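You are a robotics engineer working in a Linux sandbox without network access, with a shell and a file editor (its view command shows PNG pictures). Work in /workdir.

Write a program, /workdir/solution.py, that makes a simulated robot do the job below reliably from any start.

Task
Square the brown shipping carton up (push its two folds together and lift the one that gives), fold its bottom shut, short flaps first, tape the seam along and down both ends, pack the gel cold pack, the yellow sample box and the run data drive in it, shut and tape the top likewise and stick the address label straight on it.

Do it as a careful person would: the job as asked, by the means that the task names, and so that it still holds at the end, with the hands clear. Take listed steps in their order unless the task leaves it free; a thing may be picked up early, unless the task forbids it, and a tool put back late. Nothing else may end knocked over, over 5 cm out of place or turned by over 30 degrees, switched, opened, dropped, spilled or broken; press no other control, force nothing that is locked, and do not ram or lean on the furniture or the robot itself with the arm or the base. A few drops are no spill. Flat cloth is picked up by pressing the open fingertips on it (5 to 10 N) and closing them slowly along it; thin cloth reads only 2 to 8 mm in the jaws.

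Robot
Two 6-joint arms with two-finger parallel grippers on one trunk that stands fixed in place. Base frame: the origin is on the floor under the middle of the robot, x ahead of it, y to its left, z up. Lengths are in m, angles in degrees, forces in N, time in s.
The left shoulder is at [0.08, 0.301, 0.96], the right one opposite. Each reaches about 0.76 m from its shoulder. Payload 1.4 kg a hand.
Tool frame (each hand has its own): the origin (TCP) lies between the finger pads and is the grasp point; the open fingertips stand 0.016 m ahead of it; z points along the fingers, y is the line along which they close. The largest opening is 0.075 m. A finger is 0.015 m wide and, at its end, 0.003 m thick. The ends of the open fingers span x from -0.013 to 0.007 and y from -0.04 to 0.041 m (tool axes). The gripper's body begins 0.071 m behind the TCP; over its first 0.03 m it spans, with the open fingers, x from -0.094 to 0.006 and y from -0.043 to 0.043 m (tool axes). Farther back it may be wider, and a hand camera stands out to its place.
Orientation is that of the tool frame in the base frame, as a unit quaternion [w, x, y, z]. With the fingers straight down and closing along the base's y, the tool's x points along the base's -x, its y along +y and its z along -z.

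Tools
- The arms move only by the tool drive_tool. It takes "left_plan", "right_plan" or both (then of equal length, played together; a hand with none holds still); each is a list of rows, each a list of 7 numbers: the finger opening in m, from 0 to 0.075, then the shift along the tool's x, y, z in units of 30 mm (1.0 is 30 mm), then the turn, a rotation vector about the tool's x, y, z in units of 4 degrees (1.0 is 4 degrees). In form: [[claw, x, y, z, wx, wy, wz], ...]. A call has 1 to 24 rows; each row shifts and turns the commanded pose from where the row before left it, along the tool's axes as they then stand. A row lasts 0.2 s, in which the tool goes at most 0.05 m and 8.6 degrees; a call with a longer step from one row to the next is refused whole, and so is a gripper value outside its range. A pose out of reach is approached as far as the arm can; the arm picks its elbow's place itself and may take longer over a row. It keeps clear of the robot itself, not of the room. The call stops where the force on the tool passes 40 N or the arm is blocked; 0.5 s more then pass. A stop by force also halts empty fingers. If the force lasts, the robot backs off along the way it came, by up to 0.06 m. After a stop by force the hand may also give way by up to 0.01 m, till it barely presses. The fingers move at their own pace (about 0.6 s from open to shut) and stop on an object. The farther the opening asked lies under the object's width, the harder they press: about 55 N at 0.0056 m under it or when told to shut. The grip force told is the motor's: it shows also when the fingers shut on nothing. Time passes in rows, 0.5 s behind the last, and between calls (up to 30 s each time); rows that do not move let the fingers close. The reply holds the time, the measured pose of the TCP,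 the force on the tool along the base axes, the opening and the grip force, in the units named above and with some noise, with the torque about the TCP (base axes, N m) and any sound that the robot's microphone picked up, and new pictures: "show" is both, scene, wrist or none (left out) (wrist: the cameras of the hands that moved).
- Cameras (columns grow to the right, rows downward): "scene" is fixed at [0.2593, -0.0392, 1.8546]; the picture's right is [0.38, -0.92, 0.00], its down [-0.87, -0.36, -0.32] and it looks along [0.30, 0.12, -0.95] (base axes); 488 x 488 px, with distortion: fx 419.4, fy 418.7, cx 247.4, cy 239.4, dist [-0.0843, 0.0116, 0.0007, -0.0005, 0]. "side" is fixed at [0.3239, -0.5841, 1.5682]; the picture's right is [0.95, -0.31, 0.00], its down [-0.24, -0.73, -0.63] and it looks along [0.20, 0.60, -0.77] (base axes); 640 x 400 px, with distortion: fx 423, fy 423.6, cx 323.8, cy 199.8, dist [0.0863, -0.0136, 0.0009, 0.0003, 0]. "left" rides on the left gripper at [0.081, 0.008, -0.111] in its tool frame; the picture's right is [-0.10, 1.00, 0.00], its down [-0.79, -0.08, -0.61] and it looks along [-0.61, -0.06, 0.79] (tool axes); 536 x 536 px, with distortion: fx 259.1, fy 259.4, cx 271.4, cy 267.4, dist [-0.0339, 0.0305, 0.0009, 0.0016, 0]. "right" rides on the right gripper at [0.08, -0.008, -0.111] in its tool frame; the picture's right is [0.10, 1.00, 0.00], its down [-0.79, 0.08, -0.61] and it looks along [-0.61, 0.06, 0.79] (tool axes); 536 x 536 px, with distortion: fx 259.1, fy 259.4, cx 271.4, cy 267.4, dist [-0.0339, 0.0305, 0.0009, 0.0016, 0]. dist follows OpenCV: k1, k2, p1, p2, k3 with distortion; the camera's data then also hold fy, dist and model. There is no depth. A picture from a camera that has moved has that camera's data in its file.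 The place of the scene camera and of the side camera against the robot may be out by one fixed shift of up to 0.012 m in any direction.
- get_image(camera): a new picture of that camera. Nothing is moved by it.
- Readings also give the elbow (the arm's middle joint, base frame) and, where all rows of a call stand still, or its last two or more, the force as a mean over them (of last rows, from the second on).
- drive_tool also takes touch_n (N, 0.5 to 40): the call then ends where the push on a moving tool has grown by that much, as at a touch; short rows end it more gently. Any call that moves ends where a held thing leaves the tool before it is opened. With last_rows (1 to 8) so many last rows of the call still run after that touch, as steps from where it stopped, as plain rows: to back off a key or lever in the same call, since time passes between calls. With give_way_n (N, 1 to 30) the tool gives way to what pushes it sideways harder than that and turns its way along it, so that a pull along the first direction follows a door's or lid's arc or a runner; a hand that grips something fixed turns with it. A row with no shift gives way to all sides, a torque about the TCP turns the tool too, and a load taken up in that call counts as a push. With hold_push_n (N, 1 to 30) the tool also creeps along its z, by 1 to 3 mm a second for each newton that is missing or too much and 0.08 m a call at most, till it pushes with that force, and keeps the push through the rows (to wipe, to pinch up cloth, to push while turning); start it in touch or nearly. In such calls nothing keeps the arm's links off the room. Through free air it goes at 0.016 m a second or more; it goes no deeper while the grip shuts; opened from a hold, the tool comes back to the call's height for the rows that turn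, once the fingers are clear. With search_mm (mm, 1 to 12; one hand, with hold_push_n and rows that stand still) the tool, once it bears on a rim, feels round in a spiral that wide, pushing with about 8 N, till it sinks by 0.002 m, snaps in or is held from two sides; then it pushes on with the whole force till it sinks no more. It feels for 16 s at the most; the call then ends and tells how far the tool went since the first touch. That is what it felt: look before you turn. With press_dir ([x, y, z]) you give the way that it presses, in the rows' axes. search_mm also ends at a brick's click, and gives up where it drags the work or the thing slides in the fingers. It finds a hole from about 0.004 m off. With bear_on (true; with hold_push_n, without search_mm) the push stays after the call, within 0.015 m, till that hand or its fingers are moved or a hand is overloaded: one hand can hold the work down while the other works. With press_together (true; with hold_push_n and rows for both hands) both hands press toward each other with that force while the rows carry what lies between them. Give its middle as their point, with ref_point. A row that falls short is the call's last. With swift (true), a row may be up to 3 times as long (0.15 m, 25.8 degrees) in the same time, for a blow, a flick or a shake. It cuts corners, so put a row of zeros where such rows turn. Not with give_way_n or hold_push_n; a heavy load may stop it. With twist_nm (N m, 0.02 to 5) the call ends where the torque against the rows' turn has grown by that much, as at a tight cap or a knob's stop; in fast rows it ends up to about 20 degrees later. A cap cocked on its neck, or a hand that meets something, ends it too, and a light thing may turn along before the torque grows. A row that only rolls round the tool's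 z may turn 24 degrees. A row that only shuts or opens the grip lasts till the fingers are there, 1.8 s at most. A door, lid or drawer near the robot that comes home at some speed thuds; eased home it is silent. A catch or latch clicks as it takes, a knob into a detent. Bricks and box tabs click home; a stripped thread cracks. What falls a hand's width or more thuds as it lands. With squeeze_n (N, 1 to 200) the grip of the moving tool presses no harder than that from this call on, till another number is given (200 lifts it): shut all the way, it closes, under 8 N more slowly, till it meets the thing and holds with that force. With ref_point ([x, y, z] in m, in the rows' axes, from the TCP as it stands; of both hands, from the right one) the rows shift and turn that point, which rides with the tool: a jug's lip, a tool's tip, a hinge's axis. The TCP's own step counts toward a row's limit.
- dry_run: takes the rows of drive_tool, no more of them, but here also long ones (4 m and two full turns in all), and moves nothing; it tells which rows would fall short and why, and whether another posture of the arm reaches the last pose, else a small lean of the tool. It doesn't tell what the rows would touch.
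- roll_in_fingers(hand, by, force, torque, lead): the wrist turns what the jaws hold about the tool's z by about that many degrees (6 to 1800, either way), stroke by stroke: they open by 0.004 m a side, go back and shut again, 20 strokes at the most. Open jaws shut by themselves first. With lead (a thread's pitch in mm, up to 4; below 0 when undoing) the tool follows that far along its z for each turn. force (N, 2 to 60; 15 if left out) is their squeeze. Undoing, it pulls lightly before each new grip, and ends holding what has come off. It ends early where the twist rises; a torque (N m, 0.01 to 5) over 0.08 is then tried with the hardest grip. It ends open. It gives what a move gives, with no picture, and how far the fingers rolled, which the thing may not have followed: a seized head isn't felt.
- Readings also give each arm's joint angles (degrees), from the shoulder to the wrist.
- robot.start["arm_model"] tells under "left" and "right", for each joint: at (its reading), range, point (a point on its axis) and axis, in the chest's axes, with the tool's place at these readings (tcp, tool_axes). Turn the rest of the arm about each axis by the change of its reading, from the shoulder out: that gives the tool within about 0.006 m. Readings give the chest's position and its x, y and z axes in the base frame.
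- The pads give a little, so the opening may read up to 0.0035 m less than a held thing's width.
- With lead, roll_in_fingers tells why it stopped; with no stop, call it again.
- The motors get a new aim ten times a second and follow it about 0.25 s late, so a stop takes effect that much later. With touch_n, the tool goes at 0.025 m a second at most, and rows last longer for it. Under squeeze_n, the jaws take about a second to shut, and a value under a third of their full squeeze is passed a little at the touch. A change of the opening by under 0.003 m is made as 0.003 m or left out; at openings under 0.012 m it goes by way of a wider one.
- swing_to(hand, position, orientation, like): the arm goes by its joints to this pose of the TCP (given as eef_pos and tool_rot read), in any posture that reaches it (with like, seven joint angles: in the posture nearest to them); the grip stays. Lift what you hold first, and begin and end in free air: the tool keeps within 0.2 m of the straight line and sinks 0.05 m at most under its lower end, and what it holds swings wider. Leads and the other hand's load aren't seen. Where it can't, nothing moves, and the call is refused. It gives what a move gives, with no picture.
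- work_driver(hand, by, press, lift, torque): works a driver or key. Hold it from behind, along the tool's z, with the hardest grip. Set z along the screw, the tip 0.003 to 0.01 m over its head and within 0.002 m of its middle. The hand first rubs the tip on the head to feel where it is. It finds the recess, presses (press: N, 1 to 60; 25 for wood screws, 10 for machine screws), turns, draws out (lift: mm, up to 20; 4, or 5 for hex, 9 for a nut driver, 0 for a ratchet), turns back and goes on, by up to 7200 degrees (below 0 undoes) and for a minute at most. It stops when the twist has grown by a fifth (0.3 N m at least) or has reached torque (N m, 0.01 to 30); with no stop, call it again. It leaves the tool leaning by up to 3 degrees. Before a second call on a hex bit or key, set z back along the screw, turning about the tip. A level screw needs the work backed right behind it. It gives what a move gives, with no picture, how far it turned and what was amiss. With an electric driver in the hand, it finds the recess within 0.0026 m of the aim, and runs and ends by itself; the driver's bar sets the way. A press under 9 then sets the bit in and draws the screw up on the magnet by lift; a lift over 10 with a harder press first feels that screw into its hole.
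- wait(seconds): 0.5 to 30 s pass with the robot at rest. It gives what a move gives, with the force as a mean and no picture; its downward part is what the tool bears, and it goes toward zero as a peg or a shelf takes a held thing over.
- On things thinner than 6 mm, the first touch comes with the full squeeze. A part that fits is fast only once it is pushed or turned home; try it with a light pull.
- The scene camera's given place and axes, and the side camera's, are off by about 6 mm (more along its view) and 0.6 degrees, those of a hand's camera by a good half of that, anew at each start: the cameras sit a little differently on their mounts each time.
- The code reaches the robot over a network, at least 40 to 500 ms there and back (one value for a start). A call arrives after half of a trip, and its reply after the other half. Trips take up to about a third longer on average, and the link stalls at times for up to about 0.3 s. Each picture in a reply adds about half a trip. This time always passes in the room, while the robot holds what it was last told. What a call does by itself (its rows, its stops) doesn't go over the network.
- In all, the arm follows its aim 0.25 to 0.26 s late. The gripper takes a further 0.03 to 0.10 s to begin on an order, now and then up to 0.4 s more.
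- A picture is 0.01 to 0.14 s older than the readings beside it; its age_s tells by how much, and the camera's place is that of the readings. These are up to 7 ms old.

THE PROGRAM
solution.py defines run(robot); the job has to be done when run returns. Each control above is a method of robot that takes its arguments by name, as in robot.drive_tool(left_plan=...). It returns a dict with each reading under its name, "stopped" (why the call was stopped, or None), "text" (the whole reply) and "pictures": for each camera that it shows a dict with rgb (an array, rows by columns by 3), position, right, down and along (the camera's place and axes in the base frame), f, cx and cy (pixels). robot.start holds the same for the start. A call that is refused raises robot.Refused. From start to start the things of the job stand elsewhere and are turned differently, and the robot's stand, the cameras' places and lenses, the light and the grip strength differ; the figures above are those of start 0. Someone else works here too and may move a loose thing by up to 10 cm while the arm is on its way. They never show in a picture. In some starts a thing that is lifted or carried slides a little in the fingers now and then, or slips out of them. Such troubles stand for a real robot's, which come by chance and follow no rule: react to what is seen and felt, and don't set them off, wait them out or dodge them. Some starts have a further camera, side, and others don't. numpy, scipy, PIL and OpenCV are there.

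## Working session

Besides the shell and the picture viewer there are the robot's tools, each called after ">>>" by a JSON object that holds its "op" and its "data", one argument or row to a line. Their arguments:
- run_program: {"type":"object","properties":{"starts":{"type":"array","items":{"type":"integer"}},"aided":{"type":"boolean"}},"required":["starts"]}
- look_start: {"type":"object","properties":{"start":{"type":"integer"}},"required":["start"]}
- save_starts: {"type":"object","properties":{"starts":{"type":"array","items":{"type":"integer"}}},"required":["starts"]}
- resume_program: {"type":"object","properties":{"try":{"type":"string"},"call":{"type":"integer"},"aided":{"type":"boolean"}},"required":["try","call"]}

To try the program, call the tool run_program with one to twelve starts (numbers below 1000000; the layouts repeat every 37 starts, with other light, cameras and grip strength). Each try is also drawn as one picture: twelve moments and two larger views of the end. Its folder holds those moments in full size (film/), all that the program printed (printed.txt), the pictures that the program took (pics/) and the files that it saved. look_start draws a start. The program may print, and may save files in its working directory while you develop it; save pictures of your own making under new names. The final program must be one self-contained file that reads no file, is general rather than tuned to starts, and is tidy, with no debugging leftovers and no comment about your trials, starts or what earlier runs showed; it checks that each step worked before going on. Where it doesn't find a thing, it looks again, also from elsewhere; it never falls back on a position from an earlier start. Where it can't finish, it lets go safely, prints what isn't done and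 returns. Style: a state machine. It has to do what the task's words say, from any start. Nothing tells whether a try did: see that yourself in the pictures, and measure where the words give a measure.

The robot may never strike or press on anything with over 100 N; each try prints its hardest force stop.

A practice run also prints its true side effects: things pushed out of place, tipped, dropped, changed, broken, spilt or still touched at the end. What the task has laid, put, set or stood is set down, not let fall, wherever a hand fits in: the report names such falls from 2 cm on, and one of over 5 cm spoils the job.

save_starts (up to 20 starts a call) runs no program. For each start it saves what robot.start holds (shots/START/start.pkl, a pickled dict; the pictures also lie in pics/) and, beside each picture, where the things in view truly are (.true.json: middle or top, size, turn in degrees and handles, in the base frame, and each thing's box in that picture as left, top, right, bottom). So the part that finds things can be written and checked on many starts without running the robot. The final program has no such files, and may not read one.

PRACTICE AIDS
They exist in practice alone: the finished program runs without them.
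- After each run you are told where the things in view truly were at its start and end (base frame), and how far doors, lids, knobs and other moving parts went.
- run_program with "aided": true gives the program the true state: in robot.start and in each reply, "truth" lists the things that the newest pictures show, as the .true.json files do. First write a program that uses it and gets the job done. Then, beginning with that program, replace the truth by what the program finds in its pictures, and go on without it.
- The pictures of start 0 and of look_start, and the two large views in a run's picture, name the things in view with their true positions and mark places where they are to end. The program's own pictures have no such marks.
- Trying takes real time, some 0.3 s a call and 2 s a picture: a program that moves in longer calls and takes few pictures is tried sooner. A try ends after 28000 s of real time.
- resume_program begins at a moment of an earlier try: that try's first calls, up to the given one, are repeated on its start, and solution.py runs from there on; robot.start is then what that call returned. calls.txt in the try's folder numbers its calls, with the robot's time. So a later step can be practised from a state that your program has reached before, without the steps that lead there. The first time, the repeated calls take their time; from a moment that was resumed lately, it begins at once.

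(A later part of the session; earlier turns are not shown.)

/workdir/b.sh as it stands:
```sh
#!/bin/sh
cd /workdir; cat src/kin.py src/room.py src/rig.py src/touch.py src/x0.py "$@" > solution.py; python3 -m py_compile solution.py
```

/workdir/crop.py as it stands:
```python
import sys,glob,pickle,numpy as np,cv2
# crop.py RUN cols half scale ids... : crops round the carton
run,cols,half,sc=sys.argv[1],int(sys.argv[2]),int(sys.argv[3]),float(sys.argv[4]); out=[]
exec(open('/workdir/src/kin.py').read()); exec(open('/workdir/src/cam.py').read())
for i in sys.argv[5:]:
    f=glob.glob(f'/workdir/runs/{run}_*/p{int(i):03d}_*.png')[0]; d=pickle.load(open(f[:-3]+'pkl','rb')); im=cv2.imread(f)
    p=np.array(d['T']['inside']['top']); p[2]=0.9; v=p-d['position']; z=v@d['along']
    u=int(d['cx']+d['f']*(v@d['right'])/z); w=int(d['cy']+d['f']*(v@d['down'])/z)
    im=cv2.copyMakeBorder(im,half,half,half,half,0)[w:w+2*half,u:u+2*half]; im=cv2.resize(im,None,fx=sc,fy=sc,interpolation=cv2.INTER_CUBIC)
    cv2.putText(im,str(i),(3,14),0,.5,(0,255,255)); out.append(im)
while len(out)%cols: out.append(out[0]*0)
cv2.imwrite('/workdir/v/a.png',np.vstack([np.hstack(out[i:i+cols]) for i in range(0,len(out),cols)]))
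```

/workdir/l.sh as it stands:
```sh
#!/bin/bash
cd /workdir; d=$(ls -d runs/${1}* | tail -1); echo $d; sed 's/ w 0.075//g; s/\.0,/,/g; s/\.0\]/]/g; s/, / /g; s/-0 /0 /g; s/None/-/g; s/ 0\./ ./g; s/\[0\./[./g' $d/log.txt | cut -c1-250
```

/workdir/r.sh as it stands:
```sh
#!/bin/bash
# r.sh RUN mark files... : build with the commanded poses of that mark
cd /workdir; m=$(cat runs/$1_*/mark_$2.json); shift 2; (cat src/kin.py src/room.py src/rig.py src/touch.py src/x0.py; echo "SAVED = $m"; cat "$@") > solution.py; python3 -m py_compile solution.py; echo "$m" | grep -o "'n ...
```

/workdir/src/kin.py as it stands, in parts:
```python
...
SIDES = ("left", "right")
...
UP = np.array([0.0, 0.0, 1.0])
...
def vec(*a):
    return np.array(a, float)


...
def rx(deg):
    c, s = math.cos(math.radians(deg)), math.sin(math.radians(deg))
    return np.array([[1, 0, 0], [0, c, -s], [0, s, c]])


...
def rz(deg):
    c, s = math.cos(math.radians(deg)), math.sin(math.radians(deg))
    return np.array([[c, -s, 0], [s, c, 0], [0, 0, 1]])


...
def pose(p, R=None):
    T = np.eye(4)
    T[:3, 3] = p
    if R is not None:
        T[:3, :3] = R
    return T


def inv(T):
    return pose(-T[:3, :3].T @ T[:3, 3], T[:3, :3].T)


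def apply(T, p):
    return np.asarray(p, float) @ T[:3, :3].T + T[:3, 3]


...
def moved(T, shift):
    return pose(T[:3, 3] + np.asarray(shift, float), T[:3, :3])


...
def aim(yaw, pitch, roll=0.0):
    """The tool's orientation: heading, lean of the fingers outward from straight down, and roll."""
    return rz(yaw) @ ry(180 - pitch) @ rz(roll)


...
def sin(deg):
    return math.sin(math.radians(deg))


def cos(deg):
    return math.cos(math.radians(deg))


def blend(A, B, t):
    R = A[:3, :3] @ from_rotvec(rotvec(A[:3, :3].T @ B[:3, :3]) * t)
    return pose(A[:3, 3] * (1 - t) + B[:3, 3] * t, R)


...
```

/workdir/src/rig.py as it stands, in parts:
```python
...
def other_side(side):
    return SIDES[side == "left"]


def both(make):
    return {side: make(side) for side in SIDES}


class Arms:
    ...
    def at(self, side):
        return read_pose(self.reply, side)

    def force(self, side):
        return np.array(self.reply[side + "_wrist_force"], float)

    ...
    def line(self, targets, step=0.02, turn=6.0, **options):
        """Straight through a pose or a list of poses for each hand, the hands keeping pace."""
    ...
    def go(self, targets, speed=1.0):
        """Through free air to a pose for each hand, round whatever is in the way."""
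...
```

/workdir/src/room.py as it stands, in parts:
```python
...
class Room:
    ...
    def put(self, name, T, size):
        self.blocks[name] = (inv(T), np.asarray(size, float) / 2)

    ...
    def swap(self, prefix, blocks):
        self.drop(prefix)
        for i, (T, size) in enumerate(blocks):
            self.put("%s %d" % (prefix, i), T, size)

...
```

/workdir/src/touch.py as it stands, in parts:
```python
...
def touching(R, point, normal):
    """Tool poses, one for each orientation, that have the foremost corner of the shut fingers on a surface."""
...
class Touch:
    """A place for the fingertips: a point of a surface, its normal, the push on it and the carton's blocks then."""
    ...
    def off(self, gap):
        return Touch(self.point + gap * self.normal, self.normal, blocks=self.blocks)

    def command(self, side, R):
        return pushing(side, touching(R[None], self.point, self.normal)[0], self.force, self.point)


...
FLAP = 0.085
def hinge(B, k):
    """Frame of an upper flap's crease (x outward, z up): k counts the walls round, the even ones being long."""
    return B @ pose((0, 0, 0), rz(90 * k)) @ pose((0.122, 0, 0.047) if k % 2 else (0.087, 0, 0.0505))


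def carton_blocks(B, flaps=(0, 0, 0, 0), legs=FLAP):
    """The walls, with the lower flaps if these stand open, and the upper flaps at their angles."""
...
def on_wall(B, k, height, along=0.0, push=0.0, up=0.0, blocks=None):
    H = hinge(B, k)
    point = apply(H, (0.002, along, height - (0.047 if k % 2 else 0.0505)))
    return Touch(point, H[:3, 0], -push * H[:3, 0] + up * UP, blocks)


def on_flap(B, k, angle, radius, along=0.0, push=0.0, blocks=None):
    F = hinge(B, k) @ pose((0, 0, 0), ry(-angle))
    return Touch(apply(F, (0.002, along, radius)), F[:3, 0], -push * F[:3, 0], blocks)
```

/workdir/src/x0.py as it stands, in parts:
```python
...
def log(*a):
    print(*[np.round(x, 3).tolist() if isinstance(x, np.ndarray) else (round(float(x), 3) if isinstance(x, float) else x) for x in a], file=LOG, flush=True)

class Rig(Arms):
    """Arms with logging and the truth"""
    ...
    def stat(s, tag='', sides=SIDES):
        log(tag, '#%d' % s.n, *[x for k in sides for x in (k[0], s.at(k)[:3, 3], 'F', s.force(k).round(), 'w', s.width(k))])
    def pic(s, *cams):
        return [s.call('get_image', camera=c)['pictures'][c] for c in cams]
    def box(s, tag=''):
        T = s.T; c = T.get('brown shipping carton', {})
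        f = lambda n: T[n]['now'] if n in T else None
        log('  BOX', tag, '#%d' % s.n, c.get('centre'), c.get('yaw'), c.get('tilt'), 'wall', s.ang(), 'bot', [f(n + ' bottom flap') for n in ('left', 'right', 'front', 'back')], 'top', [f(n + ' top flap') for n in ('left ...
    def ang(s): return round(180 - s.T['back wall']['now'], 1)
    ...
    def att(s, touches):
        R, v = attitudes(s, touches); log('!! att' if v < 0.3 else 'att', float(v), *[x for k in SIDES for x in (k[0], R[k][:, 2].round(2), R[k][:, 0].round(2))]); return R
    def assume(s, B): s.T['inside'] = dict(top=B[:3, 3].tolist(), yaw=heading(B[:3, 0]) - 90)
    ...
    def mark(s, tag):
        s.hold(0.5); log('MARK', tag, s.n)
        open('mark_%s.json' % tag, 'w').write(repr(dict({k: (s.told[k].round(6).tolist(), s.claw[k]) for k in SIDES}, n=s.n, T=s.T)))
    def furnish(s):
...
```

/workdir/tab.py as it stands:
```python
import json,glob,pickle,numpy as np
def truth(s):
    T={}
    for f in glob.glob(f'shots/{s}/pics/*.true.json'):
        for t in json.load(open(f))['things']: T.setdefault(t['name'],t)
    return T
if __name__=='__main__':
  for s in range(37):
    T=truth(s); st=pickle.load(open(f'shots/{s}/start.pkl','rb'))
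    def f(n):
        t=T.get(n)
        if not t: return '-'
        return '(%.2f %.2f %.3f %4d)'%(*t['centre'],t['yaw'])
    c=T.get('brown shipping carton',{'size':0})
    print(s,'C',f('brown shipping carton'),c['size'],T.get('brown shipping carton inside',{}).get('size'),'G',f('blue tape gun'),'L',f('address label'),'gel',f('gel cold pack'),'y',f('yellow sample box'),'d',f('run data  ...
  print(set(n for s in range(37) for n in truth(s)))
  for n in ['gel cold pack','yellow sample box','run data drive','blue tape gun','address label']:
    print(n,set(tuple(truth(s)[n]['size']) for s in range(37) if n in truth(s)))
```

```bash
cd /workdir && ./l.sh; python3 crop.py 027 4 80 1.6 2 4 6 7 10 14 18 21
```

```text
runs/027_start3
att 1.32 l [.26 -0.72 -0.64] [-0.22 .61 -0.77] r [.03 .94 -0.34] [-0.35 -0.31 -0.88]
  BOX pre #166 [.381 .089 .876] -94.0 90 wall 87.7 bot [102.6 102.7 -0.2 -0.9] top [0 0 -0.5 .6]
 #169 l [.474 .218 .898] F [-1 4 -1] w .0 r [.452 -0.056 .898] F [-3 -5 -1] w .0
  BOX [.467 .083] #169 [.381 .09 .876] -94.0 90 wall 87.7 bot [101.4 101.2 -0.2 -0.9] top [0 0 -0.5 .6]
 #171 l [.447 .209 .9] F [3 6 -1] w .0 r [.472 -0.066 .896] F [-4 -4 0] w .0
  BOX [.463 .07] #171 [.392 .069 .876] -85.0 90 wall 87.7 bot [101 101 -0.2 -0.9] top [0 0 -0.5 .6]
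 #173 l [.413 .188 .898] F [4 6 -1] w .0 r [.497 -0.073 .896] F [-4 -4 0] w .0
  BOX [.458 .056] #173 [.415 .047 .876] -72.0 90 wall 87.7 bot [100.6 100.7 -0.2 -0.9] top [0 0 -0.5 .6]
 #175 l [.381 .163 .898] F [0 5 -0] w .0 r [.518 -0.074 .897] F [-2 -4 1] w .0
  BOX [.454 .043] #175 [.438 .039 .877] -59.0 90 wall 87.7 bot [100.3 94.6 -0.2 -0.9] top [0 0 -0.5 .6]
 #177 l [.357 .133 .9] F [0 4 0] w .0 r [.535 -0.07 .901] F [-2 -2 0] w .0
  BOX [.45 .03] #177 [.437 .024 .878] -47.0 90 wall 87.7 bot [100.3 89 -0.2 -0.9] top [0 0 -0.5 .6]
  BOX yawed #179 [.437 .024 .876] -47.0 90 wall 87.7 bot [100.3 89 -0.2 -0.9] top [0 0 -0.5 .6]
MARK yawed 180
att .919 l [.31 -0.81 -0.5] [-0.9 -0.07 -0.43] r [.24 .91 -0.34] [-0.41 -0.22 -0.88]
0 #183 l [.555 .173 .989] F [5 1 1] w .0 r [.411 .018 .91] F [-3 -2 -0] w .0
  BOX  #184 [.437 .024 .876] -47.0 90 wall 87.7 bot [100.3 89 -0.2 -0.9] top [0 0 -0.5 1]
15 #185 l [.544 .161 .988] F [6 5 1] w .0 r [.415 .02 .912] F [-4 -4 -0] w .0
  BOX  #186 [.433 .019 .876] -47.0 90 wall 87.7 bot [100.3 88.6 -0.2 5.6] top [0 0 .1 .9]
30 #187 l [.541 .156 .987] F [5 4 2] w .0 r [.412 .019 .908] F [-5 -4 0] w .0
  BOX  #188 [.431 .017 .876] -48.0 90 wall 87.7 bot [100.3 88.6 -0.2 7.8] top [0 0 1.7 .9]
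45 #189 l [.54 .153 .981] F [6 6 4] w .0 r [.41 .019 .908] F [-4 -2 1] w .0
  BOX  #190 [.429 .016 .876] -48.0 90 wall 87.7 bot [100.2 88.6 -0.2 9] top [0 0 2.7 .3]
60 #191 l [.539 .151 .969] F [6 5 4] w .0 r [.406 .019 .906] F [-3 -2 1] w .0
  BOX  #192 [.426 .014 .876] -48.0 90 wall 87.7 bot [100.2 88.4 -0.2 7.2] top [0 0 3.4 .1]
75 #193 l [.538 .151 .953] F [7 5 4] w .0 r [.402 .018 .902] F [-4 -4 0] w .0
  BOX  #194 [.423 .012 .876] -49.0 90 wall 87.7 bot [100.2 88.4 -0.2 5.4] top [0 0 3.5 -0.3]
90 #195 l [.536 .151 .939] F [4 4 4] w .0 r [.398 .018 .9] F [-4 -4 -0] w .0
  BOX  #196 [.422 .009 .876] -48.0 90 wall 87.7 bot [100.2 88.4 -0.2 6] top [0 0 3.5 -0.7]
MARK long1 197
att 1.545
0 #201 l [.514 .137 .927] F [1 1 2] w .0 r [.417 -0.029 .988] F [-4 -4 -1] w .0
  BOX  #202 [.426 -0.031 .895] -37.0 96 wall 87.7 bot [100.1 88.4 3.4 1.5] top [0 0 1.5 -0.8]
15 #203 l [.519 .144 .924] F [2 2 0] w .0 r [.433 -0.021 .985] F [-5 -5 0] w .0
  BOX  #204 [.456 -0.036 .914] -28.0 104 wall 87.7 bot [100.1 88.4 3.7 2] top [0 0 1.5 .4]
30 #205 l [.522 .151 .922] F [2 6 1] w .0 r [.443 -0.02 .972] F [-6 -7 1] w .0
  BOX  #206 [.463 -0.028 .916] -27.0 105 wall 87.7 bot [100.1 88.4 3 5] top [0 0 1.5 3.1]
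45 #207 l [.525 .158 .921] F [3 6 1] w .0 r [.454 -0.017 .966] F [-7 -9 3] w .0
  BOX  #208 [.471 -0.022 .913] -26.0 105 wall 87.7 bot [100.1 88.4 1.7 5.8] top [0 0 1.4 7.5]
60 #209 l [.529 .164 .919] F [2 9 1] w .0 r [.464 -0.014 .962] F [-9 -13 5] w .0
  BOX  #210 [.479 -0.017 .91] -24.0 104 wall 87.7 bot [100.1 88.4 1.7 6] top [-0.7 0 1.4 11.3]
75 #211 l [.53 .165 .919] F [2 9 1] w .0 r [.467 -0.012 .962] F [-10 -14 11] w .0
  BOX  #212 [.48 -0.016 .911] -24.0 105 wall 87.7 bot [100.1 88.4 1.6 7] top [-0.8 0 1.4 11.2]
90 #213 l [.532 .169 .918] F [2 10 2] w .0 r [.476 -0.01 .961] F [-7 -15 14] w .0
  BOX  #214 [.491 -0.013 .912] -22.0 105 wall 88.0 bot [100.1 88.4 1.6 7] top [-2.5 0 1.4 11.1]
MARK long2 215
```

View /workdir/v/a.png

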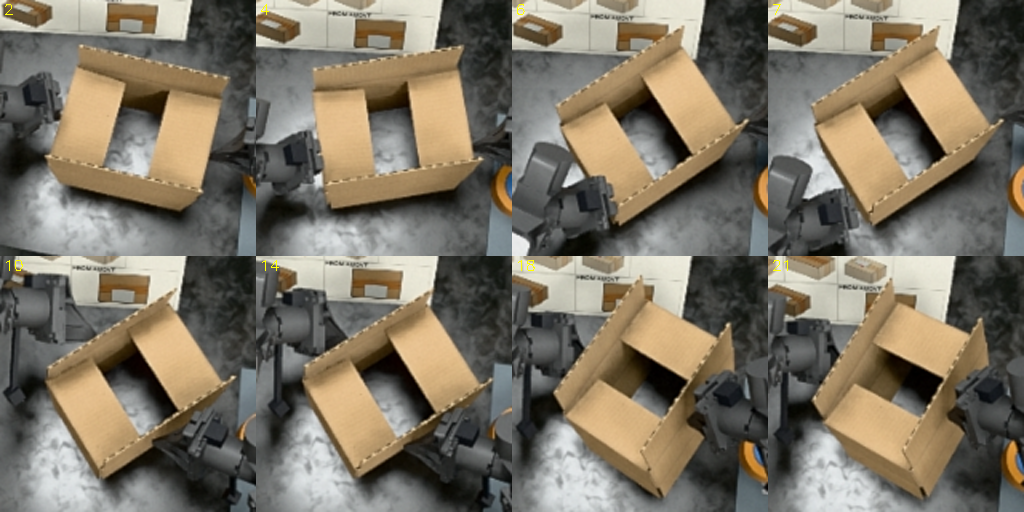

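```bash
cd /workdir
cat > src/x1.py <<'E'

def shift(g, B0, B1, flaps, legs=FLAP, h=0.025, f=7):
    Bs = [B0] + [moved(blend(B0, B1, t), (0, 0, 0.022)) for t in np.linspace(0, 1, 4)] + [moved(B1, (0, 0, -0.005))]; K = dict(left=1, right=3)
    W = lambda k, B, f=0, up=0: on_wall(B, K[k], h, 0, f, up, carton_blocks(B, flaps, legs))
    R = g.att(both(lambda k: [W(k, Bs[0]).off(0.03), W(k, Bs[0]), W(k, Bs[2]), W(k, Bs[-1]), W(k, Bs[-1]).off(0.03)]))
    g.room.swap('carton', carton_blocks(B0, flaps, legs)); g.claw = both(lambda k: 0.0)
    g.go(both(lambda k: W(k, B0).off(0.03).command(k, R[k])))
    g.line(both(lambda k: W(k, B0).command(k, R[k])), step=0.012)
    for B in Bs:
        g.line(both(lambda k: W(k, B, f, 0.5).command(k, R[k])), step=0.012); g.pic('scene'); g.stat(); log('     want', B[:3, 3], 'is', g.T['inside']['top'], g.T['inside']['yaw'] + 90, g.ang())
    g.line(both(lambda k: [W(k, B1).command(k, R[k]), W(k, B1).off(0.03).command(k, R[k])]), step=0.012)
    g.room.swap('carton', carton_blocks(B1, flaps, legs)); g.assume(B1)

def tip(g, k, n):
    T = g.at(k); return T[:3, 3] - touching(T[None, :3, :3], np.zeros(3), n)[0][:3, 3]

def fold(g, B, K, rest, end, legs=FLAP, f0=4):
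    """K: the wall of each hand; rest: the other pair's angle"""
    def bl(a):
        fl = [rest] * 4
        for k in SIDES: fl[K[k]] = a[k] if isinstance(a, dict) else a
        return carton_blocks(B, fl, legs)
    P = lambda k, a, r, f=0: on_flap(B, K[k], a, r, 0, f, bl(a))
    R = g.att(both(lambda k: [P(k, 0, 0.07).off(0.03), P(k, 0, 0.036), P(k, 0, 0.07), P(k, 40, 0.07), P(k, 90, 0.056), P(k, min(end, 125), 0.05)]))
    g.room.swap('carton', bl(0)); N = both(lambda k: hinge(B, K[k])[:3, 0]); now = both(lambda k: 0.0)
    span = (hinge(B, K['left'])[:3, 3] - hinge(B, K['right'])[:3, 3]) @ N['left'] + 0.004
    cmd = lambda k, t: t.command(k, R[k])
    g.go(dict(left=cmd('left', P('left', 0, 0.07).off(0.03)), right=cmd('right', P('right', 0, 0.036).off(0.03))))
    for k in SIDES:
        o = other_side(k); f = f0; a = 0; lean = now[o] + 8
        g.line({k: [cmd(k, P(k, 0, 0.07).off(0.008))], o: [cmd(o, P(o, now[o], 0.036).off(0.008))]}, step=0.012)
        for i in range(8):
            want = min(a + 15, 45); push = P(k, want, 0.07, f); stop = P(o, lean, 0.036); stop.force = -N[o] * f * cos(want)
            g.line({k: cmd(k, push), o: cmd(o, stop)}, step=0.012)
            gap = (tip(g, k, N[k]) - tip(g, o, N[o])) @ N[k]
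            got = math.degrees(math.asin(np.clip((span - gap - 0.036 * sin(lean)) / 0.07, -1, 1)))
            g.pic('scene'); g.stat((f, want, round(got))); g.box()
            if got > 36: break
            if got < want - 6: f += 1.5
            a = max(a, got)
        now[k] = 0.55 * got
    g.line(both(lambda k: cmd(k, P(k, now[k], 0.058).off(0.004))), step=0.012)
    for a in [45, 60, 75, 90] + ([115, end] if end > 90 else []):
        g.line(both(lambda k: cmd(k, P(k, a, 0.056 if a <= 90 else 0.05, f * 1.2))), step=0.012); g.pic('scene'); g.stat(a); g.box()
    if end > 90:
        g.line(both(lambda k: [cmd(k, P(k, a, 0.05).off(0.01)) for a in (120, 90)] + [cmd(k, P(k, 90, 0.03).off(0.05))]), step=0.02); g.pic('scene'); g.box('free')
        g.room.swap('carton', bl(90))
    return R
E
cat > src/e10.py <<'E'

def run(robot):
    g = Rig(robot); g.furnish()
    shift(g, g.B(), pose((0.45, 0.03, 0.8755), rz(35)), [0] * 4); g.pic('scene'); g.box('yawed'); g.mark('yawed')
    fold(g, g.B(), dict(left=1, right=3), 0, 140); g.mark('short')
    fold(g, g.B(), dict(left=0, right=2), 90, 90, f0=5.5); g.mark('long')
E
./r.sh 022 stand src/x1.py src/e10.py && python3 mock.py 3 v | grep 'att\|!!\|Err'
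```

```text
'n': 90
att 1.258 l [0.44, -0.63, -0.64] [-0.89, -0.24, -0.38] r [0.1, 0.86, -0.5] [-0.99, 0.03, -0.15]
!! att 0.091 l [0.55, -0.33, -0.77] [-0.79, 0.07, -0.6] r [0.25, 0.72, -0.64] [-0.77, -0.25, -0.59]
att 0.531 l [0.26, -0.72, -0.64] [-0.96, -0.23, -0.13] r [0.7, 0.31, -0.64] [-0.69, 0.07, -0.72]
!! margin #132 left -2.073 [1.0, 7.0, 24.0, 80.0, 55.0, 46.0]
```

```bash
cd /workdir && python3 - <<'E'
s=open('/workdir/src/x1.py').read()
s=s.replace(", P(k, 40, 0.07), P(k, 90, 0.056), P(k, min(end, 125), 0.05)]))",", P(k, 45, 0.07, 0)]))")
s=s.replace("""    g.line(both(lambda k: cmd(k, P(k, now[k], 0.058).off(0.004))), step=0.012)
""","""    g.line(both(lambda k: cmd(k, P(k, now[k], 0.058).off(0.025))), step=0.015); g.room.swap('carton', bl(now))
    R = g.att(both(lambda k: [P(k, now[k], 0.058).off(0.025), P(k, 30, 0.056), P(k, 90, 0.056), P(k, min(end, 125), 0.05)]))
    g.go(both(lambda k: cmd(k, P(k, now[k], 0.058).off(0.025))))
""")
open('/workdir/src/x1.py','w').write(s)
E
./r.sh 022 stand src/x1.py src/e10.py && python3 mock.py 3 v | grep 'att\|!!\|Err'
```

```text
'n': 90
att 1.258 l [0.44, -0.63, -0.64] [-0.89, -0.24, -0.38] r [0.1, 0.86, -0.5] [-0.99, 0.03, -0.15]
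att 1.048 l [0.44, -0.63, -0.64] [-0.89, -0.24, -0.38] r [0.1, 0.86, -0.5] [-0.83, 0.35, 0.43]
att 0.569 l [0.55, -0.33, -0.77] [-0.79, 0.07, -0.6] r [0.29, 0.17, -0.94] [0.36, -0.93, -0.06]
att 1.058 l [0.11, -0.86, -0.5] [-0.59, -0.46, 0.66] r [0.46, 0.45, -0.77] [0.33, -0.89, -0.32]
!! margin #136 left -1.779 [-3.0, 13.0, 24.0, 84.0, 40.0, 87.0]
att 1.06 l [0.24, -0.6, -0.77] [-0.66, -0.68, 0.32] r [0.59, 0.49, -0.64] [0.54, -0.83, -0.13]
```

>>> {"op": "resume_program", "data": {
  "try": "022_start3",
  "call": 90,
  "aided": true
}}

```text
start 3: the program ran to its end; ended at 276 s after 68 calls; force stops 0; side effects: parcel back is still touched; parcel front bottom is still touched; picture: runs/028_start3/film.png
truly, at the start (base frame, m): brown shipping carton middle [0.489, 0.168, 0.742], turned -91.0 degrees; gel cold pack middle [0.426, 0.609, 0.757], turned -134.0 degrees; brown shipping carton inside top [0.444, 0.168, 0.828], turned -91.0 degrees; yellow sample box middle [0.485, 0.538, 0.765], turned -137.0 degrees; run data drive middle [0.544, 0.467, 0.754], turned -141.0 degrees; address label middle [0.391, -0.358, 0.821], turned -88.0 degrees; brown shipping carton back bottom flap middle [0.392, -0.001, 0.752], turned to 0.0 degrees (shut 90.0, open 0.0); brown shipping carton right bottom flap middle [0.396, -0.036, 0.745], turned to -0.0 degrees (shut 90.0, open 0.0); brown shipping carton front bottom flap middle [0.395, 0.169, 0.742], turned to 0.0 degrees (shut 90.0, open 0.0); brown shipping carton back wall middle [0.486, -0.002, 0.752], turned to 178.0 degrees (shut 90.0, open 0.0); brown shipping carton left bottom flap middle [0.399, 0.204, 0.749], turned to 0.0 degrees (shut 90.0, open 0.0); blue tape gun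 middle [0.43, -0.203, 0.774], turned 12.0 degrees; brown shipping carton left wall middle [0.489, 0.203, 0.749], turned to 2.0 degrees (shut 90.0, open 0.0); brown shipping carton back top flap middle [0.58, -0.004, 0.752], turned to 0.0 degrees (shut 90.0, open 0.0); outgoing goods board middle [0.485, 0.538, 0.742], turned -140.0 degrees; brown shipping carton front top flap middle [0.583, 0.166, 0.742], turned to 0.0 degrees (shut 90.0, open 0.0)
truly, at the end (base frame, m): brown shipping carton middle [0.29, 0.047, 0.877], turned -12.0 degrees; gel cold pack middle [0.426, 0.609, 0.757], turned -134.0 degrees; brown shipping carton inside top [0.308, 0.132, 0.921], turned -12.0 degrees; yellow sample box middle [0.485, 0.538, 0.765], turned -137.0 degrees; run data drive middle [0.544, 0.467, 0.754], turned -141.0 degrees; address label middle [0.391, -0.358, 0.821], turned -88.0 degrees; brown shipping carton front bottom flap middle [0.29, 0.049, 0.971], turned to 2.6 degrees (shut 90.0, open 0.0); brown shipping carton back wall middle [0.457, 0.086, 0.876], turned to 156.5 degrees (shut 90.0, open 0.0); brown shipping carton back bottom flap middle [0.457, 0.085, 0.97], turned to 1.3 degrees (shut 90.0, open 0.0); brown shipping carton left wall middle [0.256, 0.093, 0.877], turned to 23.5 degrees (shut 90.0, open 0.0); brown shipping carton left bottom flap middle [0.256, 0.094, 0.967], turned to -1.2 degrees (shut 90.0, open 0.0); brown shipping carton right wall middle [0.492, 0.04, 0.877], turned to 23.5 degrees (shut 90.0, open 0.0); brown shipping carton right bottom flap middle [0.491, 0.04, 0.967], turned to -0.2 degrees (shut 90.0, open 0.0); brown shipping carton front top flap middle [0.29, 0.047, 0.783], turned to -0.1 degrees (shut 90.0, open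 0.0); brown shipping carton back top flap middle [0.457, 0.085, 0.783], turned to -0.1 degrees (shut 90.0, open 0.0); brown shipping carton left top flap middle [0.256, 0.092, 0.787], turned to -0.0 degrees (shut 90.0, open 0.0)
truly, parts that move: brown shipping carton back bottom flap turns from 90 (shut) to 0 (open) degrees: 0 at the start, -0.7 to 5.3 on the way, 1.3 at the end; brown shipping carton right bottom flap turns from 90 (shut) to 0 (open) degrees: -0 at the start, -13.9 to 3.5 on the way, -0.2 at the end; brown shipping carton front bottom flap turns from 90 (shut) to 0 (open) degrees: 0 at the start, 0 to 2.6 on the way, 2.6 at the end; brown shipping carton back wall turns from 90 (shut) to 0 (open) degrees: 178 at the start, 82.2 to 178 on the way, 156.5 at the end; brown shipping carton left bottom flap turns from 90 (shut) to 0 (open) degrees: 0 at the start, -1.2 to 2.6 on the way, -1.2 at the end; brown shipping carton left wall turns from 90 (shut) to 0 (open) degrees: 2 at the start, 2 to 97.8 on the way, 23.5 at the end; brown shipping carton back top flap turns from 90 (shut) to 0 (open) degrees: 0 at the start, -2.6 to 1.6 on the way, -0.1 at the end; brown shipping carton front top flap turns from 90 (shut) to 0 (open) degrees: 0 at the start, -7.1 to 0 on the way, -0.1 at the end
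```

```bash
cd /workdir && ./l.sh | sed 's/ top \[.*//' | paste -sd'\n' | awk '/^  BOX/{printf " %s\n",substr($0,7);next}{printf "\n%s",$0}' | grep -v '^$' | cut -c1-200
```

```text
runs/028_start3
att 1.258 l [.44 -0.63 -0.64] [-0.89 -0.24 -0.38] r [.1 .86 -0.5] [-0.99 .03 -0.15]
 #94 l [.454 .182 .916] F [3 1 0] w .0 r [.449 -0.065 .916] F [1 -1 0] w .0
     want [.458 .063 .876] is [.49 .091 .921] 23.0 63.2
 #96 l [.447 .178 .933] F [2 1 -2] w .0 r [.447 -0.063 .926] F [0 0 -1] w .0
     want [.458 .063 .898] is [.489 .089 .921] 23.0 63.7
 #98 l [.422 .167 .94] F [2 1 -1] w .0 r [.467 -0.063 .942] F [-5 2 -1] w .0
     want [.455 .052 .898] is [.495 .087 .921] 31.0 63.4
 #100 l [.394 .15 .941] F [3 0 0] w .0 r [.487 -0.064 .941] F [-4 1 0] w .0
     want [.453 .041 .898] is [.503 .084 .921] 37.0 63.5
 #102 l [.375 .13 .943] F [5 1 1] w .0 r [.503 -0.062 .94] F [-6 1 -0] w .0
     want [.45 .03 .898] is [.51 .081 .921] 43.0 64.1
 #104 l [.376 .129 .923] F [0 0 2] w .0 r [.504 -0.061 .918] F [-1 1 2] w .0
     want [.45 .03 .87] is [.512 .08 .921] 43.0 64.3 yawed #106 [.449 .021 .876] -47.0 90 wall 64.3 bot [0 0 0 0]
MARK yawed 107
att .79 l [.44 -0.63 -0.64] [-0.89 -0.24 -0.38] r [.1 .99 0] [-0.98 .1 -0.17]
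(4 15 26) #112 l [.424 .165 .994] F [-5 1 -2] w .0 r [.588 -0.017 .951] F [6 0 -2] w .0  #112 [.4 .008 .876] -26.0 90 wall 59.2 bot [2.6 1.6 0 -0]
(4 41.14384937590611 59) #114 l [.445 .145 .977] F [-5 1 -2] w .0 r [.588 -0.017 .951] F [7 1 -1] w .0  #114 [.396 -0.002 .876] -21.0 90 wall 56.1 bot [1.3 1.5 0 .1]
(4 15 35) #117 l [.433 .158 .964] F [-4 0 -1] w .0 r [.577 -0.006 .979] F [5 0 -1] w .0  #117 [.391 -0.009 .876] -20.0 90 wall 66.1 bot [1.3 2.3 0 .1]
(4 45 77) #119 l [.434 .158 .964] F [-1 0 0] w .0 r [.557 .014 .954] F [5 0 -1] w .0  #119 [.373 -0.003 .876] -15.0 90 wall 66.2 bot [1.3 2.2 0 .1]
!! att -0.002 l [.63 -0.13 -0.77] [-0.78 -0.19 -0.6] r [.58 .28 -0.77] [-0.26 -0.83 -0.49]
!! margin #121 right -1.518 [34 43 25 64 95 -33]
45 #123 l [.444 .145 .97] F [-2 4 -2] w .0 r [.557 .021 .984] F [2 -2 4] w .0  #123 [.359 -0.009 .876] -8.0 90 wall 56.4 bot [1.3 3.5 0 0]
60 #125 l [.448 .137 .968] F [-6 4 5] w .0 r [.56 .026 .984] F [1 -3 6] w .0  #125 [.358 -0.01 .876] -4.0 90 wall 51.0 bot [1.3 3.5 0 -0.4]
75 #127 l [.452 .13 .968] F [-8 4 12] w .0 r [.564 .027 .984] F [3 -1 13] w .0  #127 [.358 -0.012 .876] -3.0 90 wall 47.9 bot [1.3 3.4 0 -0.5]
90 #129 l [.461 .123 .968] F [-7 4 14] w .0 r [.569 .027 .984] F [1 -1 12] w .0  #129 [.359 -0.01 .876] -2.0 90 wall 43.8 bot [1.3 3.3 0 -0.7]
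115 #131 l [.466 .12 .97] F [-7 3 20] w .0 r [.577 .021 .979] F [-1 0 16] w .0  #131 [.357 -0.01 .876] -1.0 90 wall 42.0 bot [1.3 2.7 0 -0.4]
140 #133 l [.47 .116 .969] F [-6 0 21] w .0 r [.594 .007 .98] F [-2 -2 16] w .0  #133 [.358 -0.005 .876] -1.0 90 wall 42.3 bot [1.3 -13.9 0 5.3]
 free #135 [.361 -0.024 .876] -8.0 90 wall 63.2 bot [1.3 1.3 0 .2]
MARK short 136
att 1.17 l [.49 -0.71 -0.5] [-0.75 -0.05 -0.66] r [.49 .71 -0.5] [-0.28 -0.41 -0.87]
!! margin #137 right -3.736 [27 31 17 65 90 -30]
(5.5 15 29) #140 l [.374 .136 1.002] F [3 2 1] w .0 r [.343 -0.032 .966] F [-1 -3 -0] w .0  #140 [.345 -0.015 .876] -6.0 90 wall 54.6 bot [1.1 .7 1.5 2.1]
(5.5 44.47955941218053 62) #142 l [.368 .109 .98] F [2 3 2] w .0 r [.347 -0.031 .967] F [-1 -2 1] w .0  #142 [.33 -0.014 .876] -3.0 90 wall 41.2 bot [.6 .1 1.5 2.1]
(5.5 15 27) #145 l [.376 .129 .974] F [2 3 3] w .0 r [.344 -0.021 .989] F [0 -2 -2] w .0  #145 [.321 -0.002 .876] -9.0 90 wall 46.2 bot [.1 .1 2.4 1.5]
(5.5 42.42849905882385 61) #147 l [.376 .128 .972] F [0 2 1] w .0 r [.348 .007 .97] F [-1 -4 -1] w .0  #147 [.302 .032 .877] -9.0 90 wall 33.2 bot [-0.5 .1 2.4 1.5]
att 1.64 l [.26 -0.72 -0.64] [-0.77 .25 -0.59] r [.44 .63 -0.64] [-0.37 -0.53 -0.77]
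45 #151 l [.375 .118 .974] F [2 2 2] w .0 r [.347 .001 .958] F [-1 -4 -1] w .0  #151 [.298 .026 .876] -9.0 90 wall 31.9 bot [-0.5 -0.1 2.2 1.8]
60 #153 l [.372 .113 .957] F [1 2 0] w .0 r [.347 .005 .943] F [-2 -3 -1] w .0  #153 [.294 .034 .876] -10.0 90 wall 27.8 bot [-0.5 -0.2 2 1.7]
75 #155 l [.371 .11 .939] F [1 2 2] w .0 r [.349 .01 .933] F [-1 -2 1] w .0  #155 [.292 .04 .876] -11.0 90 wall 25.1 bot [-0.6 -0.2 2.1 1.5]
90 #157 l [.372 .112 .924] F [-1 2 2] w .0 r [.351 .01 .918] F [0 0 2] w .0  #157 [.29 .047 .877] -12.0 90 wall 23.5 bot [-1.2 -0.2 2.6 1.3]
MARK long 158
```

```bash
cd /workdir && python3 crop.py 028 4 90 1.4 1 3 6 7; cat runs/028_start3/calls.txt | sed -n '88,96p' | cut -c1-150
```

```text
88 176.7 s drive_tool
89 177.1 s get_image
90 178.7 s wait
91 180.4 s drive_tool
92 181.8 s drive_tool
93 183.3 s drive_tool
94 183.6 s get_image
95 185.2 s drive_tool
96 185.5 s get_image
```

View /workdir/v/a.png

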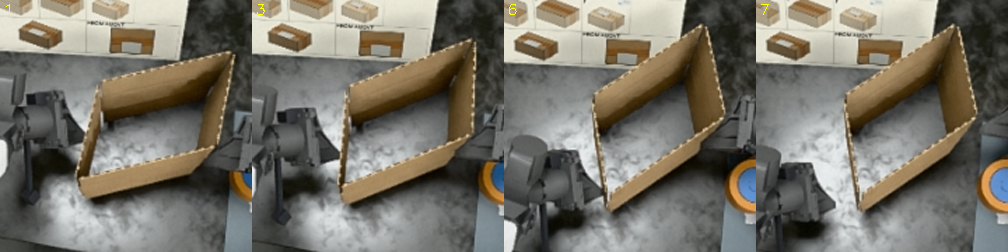

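```bash
cd /workdir
cat > src/e12.py <<'E'

def run(robot):
    g = Rig(robot); g.furnish(); c = g.T['brown shipping carton']; F = pose(vec(*c['centre'][:2], 0.74), rz(c['yaw'] + 90)); log(F)
    g.claw = both(lambda k: 0.0); g.room.put('carton', F @ pose((0, -0.085, 0.005)), (0.27, 0.41, 0.01))
    def H(k, R, x, y, z, f=(0, 0, 0)): return Touch(apply(F, (x, y, 0.010 + z)), UP, F[:3, :3] @ vec(*f)).command(k, F[:3, :3] @ R)
    V = aim(0, 8)
    g.go(dict(left=H('left', V, 0, 0.08, 0.05), right=H('right', V, -0.02, -0.17, 0.06)))
    g.line(dict(left=H('left', V, 0, 0.08, 0, (0, 0, -25))), step=0.012)
    for name, R in (('headon', V), ('flat45', rx(45) @ aim(0, 0)), ('flat45p25', rx(45) @ aim(0, 25)), ('flat20', rx(20) @ aim(0, 0)), ('edge40', aim(0, 40)), ('edge20', aim(0, 20))):
        g.go(dict(right=H('right', R, -0.02, -0.17, 0.05))); out = [name]
        for z, f in ((0.025, 0), (0, 12)):
            g.line(dict(right=H('right', R, -0.02, -0.17, z, (0, 0, -f))), step=0.012)
            for y in (-0.11, -0.23):
                g.line(dict(right=H('right', R, -0.02, y, z, (0, 0, -f))), step=0.012); out += [(F[:3, :3].T @ g.force('right')).round(1), round(apply(inv(F), g.at('right')[:3, 3])[1], 3)]
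        g.line(dict(right=H('right', R, -0.02, -0.2, 0.05))); g.pic('scene'); log(*out, g.T['brown shipping carton']['centre'], g.T['brown shipping carton']['yaw'])
    g.line(dict(left=H('left', V, 0, 0.08, 0.05)))
    g.line(dict(right=[H('right', V, 0, -0.1, 0.03), H('right', V, 0, -0.1, 0, (0, 0, -12))]), step=0.012)
    for y in (-0.03, -0.12):
        g.line(dict(right=H('right', V, 0, y, 0, (0, 0, -12))), step=0.012); g.pic('scene'); log('drag', (F[:3, :3].T @ g.force('right')).round(1), round(apply(inv(F), g.at('right')[:3, 3])[1], 3), g.T['brown shipping carton']['centre'])
    g.line(dict(right=H('right', V, 0, -0.1, 0.05)))
E
./b.sh src/e12.py && python3 mock.py 3
```

```text
sim time 112
!! margin #5 right -4.0 [40.0, 82.0, 14.0, 78.0, 95.0, 41.0]
!! margin #8 right -3.915 [40.0, 89.0, 16.0, 75.0, 96.0, 41.0]
!! margin #58 right -4.0 [39.0, 82.0, 14.0, 78.0, 95.0, 40.0]
!! margin #59 right -3.914 [44.0, 90.0, 16.0, 75.0, 97.0, 45.0]
!! margin #61 right -3.915 [38.0, 89.0, 16.0, 75.0, 96.0, 38.0]
!! margin #63 right -4.0 [39.0, 80.0, 14.0, 80.0, 95.0, 40.0]
```

>>> {"op": "run_program", "data": {
  "starts": [3],
  "aided": true
}}

```text
start 3: the program ran to its end; ended at 125 s after 63 calls; force stops 0; side effects: none; picture: runs/029_start3/film.png
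truly, at the start (base frame, m): brown shipping carton middle [0.489, 0.168, 0.742], turned -91.0 degrees; gel cold pack middle [0.426, 0.609, 0.757], turned -134.0 degrees; brown shipping carton inside top [0.444, 0.168, 0.828], turned -91.0 degrees; yellow sample box middle [0.485, 0.538, 0.765], turned -137.0 degrees; run data drive middle [0.544, 0.467, 0.754], turned -141.0 degrees; address label middle [0.391, -0.358, 0.821], turned -88.0 degrees; brown shipping carton back bottom flap middle [0.392, -0.001, 0.752], turned to 0.0 degrees (shut 90.0, open 0.0); brown shipping carton right bottom flap middle [0.396, -0.036, 0.745], turned to -0.0 degrees (shut 90.0, open 0.0); brown shipping carton front bottom flap middle [0.395, 0.169, 0.742], turned to 0.0 degrees (shut 90.0, open 0.0); brown shipping carton back wall middle [0.486, -0.002, 0.752], turned to 178.0 degrees (shut 90.0, open 0.0); brown shipping carton left bottom flap middle [0.399, 0.204, 0.749], turned to 0.0 degrees (shut 90.0, open 0.0); blue tape gun middle [0.43, -0.203, 0.774], turned 12.0 degrees; brown shipping carton left wall middle [0.489, 0.203, 0.749], turned to 2.0 degrees (shut 90.0, open 0.0); brown shipping carton back top flap middle [0.58, -0.004, 0.752], turned to 0.0 degrees (shut 90.0, open 0.0); outgoing goods board middle [0.485, 0.538, 0.742], turned -140.0 degrees; brown shipping carton front top flap middle [0.583, 0.166, 0.742], turned to 0.0 degrees (shut 90.0, open 0.0)
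truly, at the end (base frame, m): brown shipping carton middle [0.49, 0.181, 0.742], turned -89.0 degrees; gel cold pack middle [0.426, 0.609, 0.757], turned -134.0 degrees; brown shipping carton inside top [0.445, 0.18, 0.828], turned -89.0 degrees; yellow sample box middle [0.485, 0.538, 0.765], turned -137.0 degrees; run data drive middle [0.544, 0.467, 0.754], turned -141.0 degrees; address label middle [0.391, -0.358, 0.821], turned -88.0 degrees; brown shipping carton back wall middle [0.493, 0.011, 0.752], turned to 178.0 degrees (shut 90.0, open 0.0); brown shipping carton left wall middle [0.489, 0.216, 0.749], turned to 2.0 degrees (shut 90.0, open 0.0); brown shipping carton back bottom flap middle [0.4, 0.009, 0.752], turned to 0.0 degrees (shut 90.0, open 0.0); brown shipping carton right bottom flap middle [0.404, -0.026, 0.745], turned to 0.0 degrees (shut 90.0, open 0.0); brown shipping carton left top flap middle [0.579, 0.218, 0.749], turned to 0.0 degrees (shut 90.0, open 0.0); brown shipping carton left bottom flap middle [0.399, 0.214, 0.749], turned to 0.0 degrees (shut 90.0, open 0.0); brown shipping carton front top flap middle [0.584, 0.182, 0.742], turned to 0.0 degrees (shut 90.0, open 0.0); brown shipping carton front bottom flap middle [0.396, 0.179, 0.742], turned to 0.1 degrees (shut 90.0, open 0.0); brown shipping carton back top flap middle [0.587, 0.013, 0.752], turned to 0.0 degrees (shut 90.0, open 0.0); blue tape gun middle [0.416, -0.219, 0.774], turned 4.0 degrees
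truly, parts that move: brown shipping carton back bottom flap turns from 90 (shut) to 0 (open) degrees: 0 at the start, 0 to 0 on the way, 0 at the end; brown shipping carton right bottom flap turns from 90 (shut) to 0 (open) degrees: -0 at the start, -0 to -0 on the way, 0 at the end; brown shipping carton front bottom flap turns from 90 (shut) to 0 (open) degrees: 0 at the start, 0 to 0.1 on the way, 0.1 at the end; brown shipping carton back wall turns from 90 (shut) to 0 (open) degrees: 178 at the start, 178 to 178 on the way, 178 at the end; brown shipping carton left bottom flap turns from 90 (shut) to 0 (open) degrees: 0 at the start, 0 to 0 on the way, 0 at the end; brown shipping carton left wall turns from 90 (shut) to 0 (open) degrees: 2 at the start, 2 to 2 on the way, 2 at the end; brown shipping carton back top flap turns from 90 (shut) to 0 (open) degrees: 0 at the start, 0 to 0 on the way, 0 at the end; brown shipping carton front top flap turns from 90 (shut) to 0 (open) degrees: 0 at the start, 0 to 0 on the way, 0 at the end
```

```bash
cd /workdir && ./l.sh
```

```text
runs/029_start3
[[1 .017 0 .489] [-0.017 1 0 .168] [0 0 1 .74] [0 0 0 1]]
!! margin #5 right -4.0 [40 82 14 78 95 41]
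!! margin #8 right -3.915 [40 89 16 75 96 41]
headon [-1.7 -3 .4] -0.126 [3.9 3.3 -0.4] -0.231 [1.7 -11 15.3] -0.202 [2 3.7 12.6] -0.218 [.489 .168 .742] -91.0
flat45 [-3.5 -1.6 1] -0.123 [3.7 .9 -1.3] -0.238 [-3.8 -12.3 18.3] -0.16 [3.3 4.6 8.6] -0.226 [.489 .176 .742] -90.0
flat45p25 [-1.7 -2 .2] -0.123 [2.2 1.1 -2.7] -0.239 [-0.7 -2.8 9.3] -0.134 [.8 4.8 7.4] -0.233 [.49 .179 .742] -89.0
flat20 [-6.1 -3.9 -0.2] -0.116 [4.8 2 -1.6] -0.234 [-2.8 -14.6 18.3] -0.203 [2.2 5.3 10.2] -0.216 [.49 .18 .742] -89.0
edge40 [-3.2 -3.8 -0.3] -0.112 [2 2.1 -1.4] -0.231 [-3.8 -13.8 22] -0.209 [-4.3 1.8 14.6] -0.219 [.49 .18 .742] -89.0
edge20 [-4.8 -4.5 1.2] -0.112 [3.2 3.4 -1.1] -0.231 [-3.5 -13.3 17.4] -0.206 [-0.1 3.1 14.9] -0.22 [.49 .18 .742] -89.0
!! margin #58 right -4.0 [39 82 14 78 95 40]
!! margin #59 right -3.914 [44 90 16 75 97 45]
drag [1.5 -6.2 17.3] -0.128 [.49 .18 .746]
!! margin #61 right -3.915 [38 89 16 75 96 38]
drag [-3.8 -1 14.9] -0.134 [.49 .18 .746]
!! margin #63 right -4.0 [39 80 14 80 95 40]
```

```bash
cd /workdir && python3 - <<'E'
from tab import truth
o=[]
for s in range(37):
    c=truth(s)['brown shipping carton']; o.append('%d:(%.2f %.2f %d)'%(s,c['centre'][0],c['centre'][1],c['yaw']+90))
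print(' '.join(o))
E
cat > src/e12.py <<'E'

def run(robot):
    g = Rig(robot); g.furnish(); c = g.T['brown shipping carton']; F = pose(vec(*c['centre'][:2], 0.74), rz(c['yaw'] + 90))
    g.claw = both(lambda k: 0.0); g.room.put('carton', F @ pose((0, -0.085, 0.005)), (0.27, 0.41, 0.01))
    def H(k, R, x, y, z, f=(0, 0, 0)): return Touch(apply(F, (x, y, 0.012 + z)), UP, F[:3, :3] @ vec(*f)).command(k, F[:3, :3] @ R)
    V = aim(0, 8)
    g.go(dict(left=H('left', aim(-40, 30), 0, 0.1, 0.05), right=H('right', V, -0.02, -0.2, 0.06)))
    g.line(dict(left=H('left', aim(-40, 30), 0, 0.1, 0, (0, 0, -25))), step=0.012)
    for p, roll in ((0, 0), (25, 0), (45, 0), (-20, 0), (20, 90), (35, 90), (50, 90), (35, -90), (30, 45), (50, 45), (50, 67), (30, 125), (45, 125)):
        R = aim(0, p, roll); g.go(dict(right=H('right', R, -0.02, -0.2, 0.04))); out = []
        for z, f in ((0.025, 0), (0, 7)):
            g.line(dict(right=H('right', R, -0.02, -0.2, z, (0, 0, -f))), step=0.015)
            for y in (-0.12, -0.28):
                g.line(dict(right=H('right', R, -0.02, y, z, (0, 0, -f))), step=0.015); out.append(np.r_[F[:3, :3].T @ g.force('right'), apply(inv(F), g.at('right')[:3, 3])[1]])
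        a, b, c, d = out; fy = ((a[1] - c[1]) + (d[1] - b[1])) / 2; N = (c[2] + d[2] - a[2] - b[2]) / 2; lag = ((a[3] - c[3]) + (d[3] - b[3])) / 2
        g.line(dict(right=H('right', R, -0.02, -0.24, 0.04))); log(p, roll, (-R[2]).round(2), 'fy %.1f N %.1f mu %.2f lag %.3f' % (fy, N, fy / N, lag))
E
./b.sh src/e12.py
```

```text
Traceback (most recent call last):
  File "<stdin>", line 4, in <module>
KeyError: 'brown shipping carton'
```

```bash
cd /workdir && python3 - <<'E'
from tab import truth
o=[]
for s in range(37):
    c=truth(s).get('brown shipping carton')
    if c: o.append('%d:(%.2f %.2f %d)'%(s,c['centre'][0],c['centre'][1],c['yaw']+90))
print(' '.join(o))
E
```

```text
0:(0.52 0.20 10) 1:(0.47 0.14 6) 2:(0.50 0.12 -2) 3:(0.49 0.17 -1) 4:(0.41 0.07 35) 5:(0.52 0.14 -6) 6:(0.48 0.06 10) 7:(0.47 0.11 -17) 8:(0.38 0.12 24) 9:(0.45 -0.02 -1) 10:(0.51 0.07 -2) 11:(0.51 -0.05 5) 12:(0.45 0.04 -6) 13:(0.38 0.03 18) 14:(0.39 0.22 24) 15:(0.52 0.06 13) 16:(0.53 0.07 -3) 17:(0.46 0.10 -7) 18:(0.46 0.17 6) 19:(0.49 0.11 7) 21:(0.54 0.14 -36) 23:(0.37 0.08 -20) 24:(0.45 0.08 -24) 25:(0.52 0.07 6) 26:(0.53 0.11 -5) 27:(0.48 0.09 -1) 28:(0.40 0.09 21) 29:(0.45 -0.02 -14) 30:(0.44 0.11 -4) 31:(0.44 0.12 6) 32:(0.42 0.15 3) 33:(0.43 0.11 -9) 34:(0.41 0.13 5) 35:(0.50 0.08 -23) 36:(0.49 0.16 14)
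```

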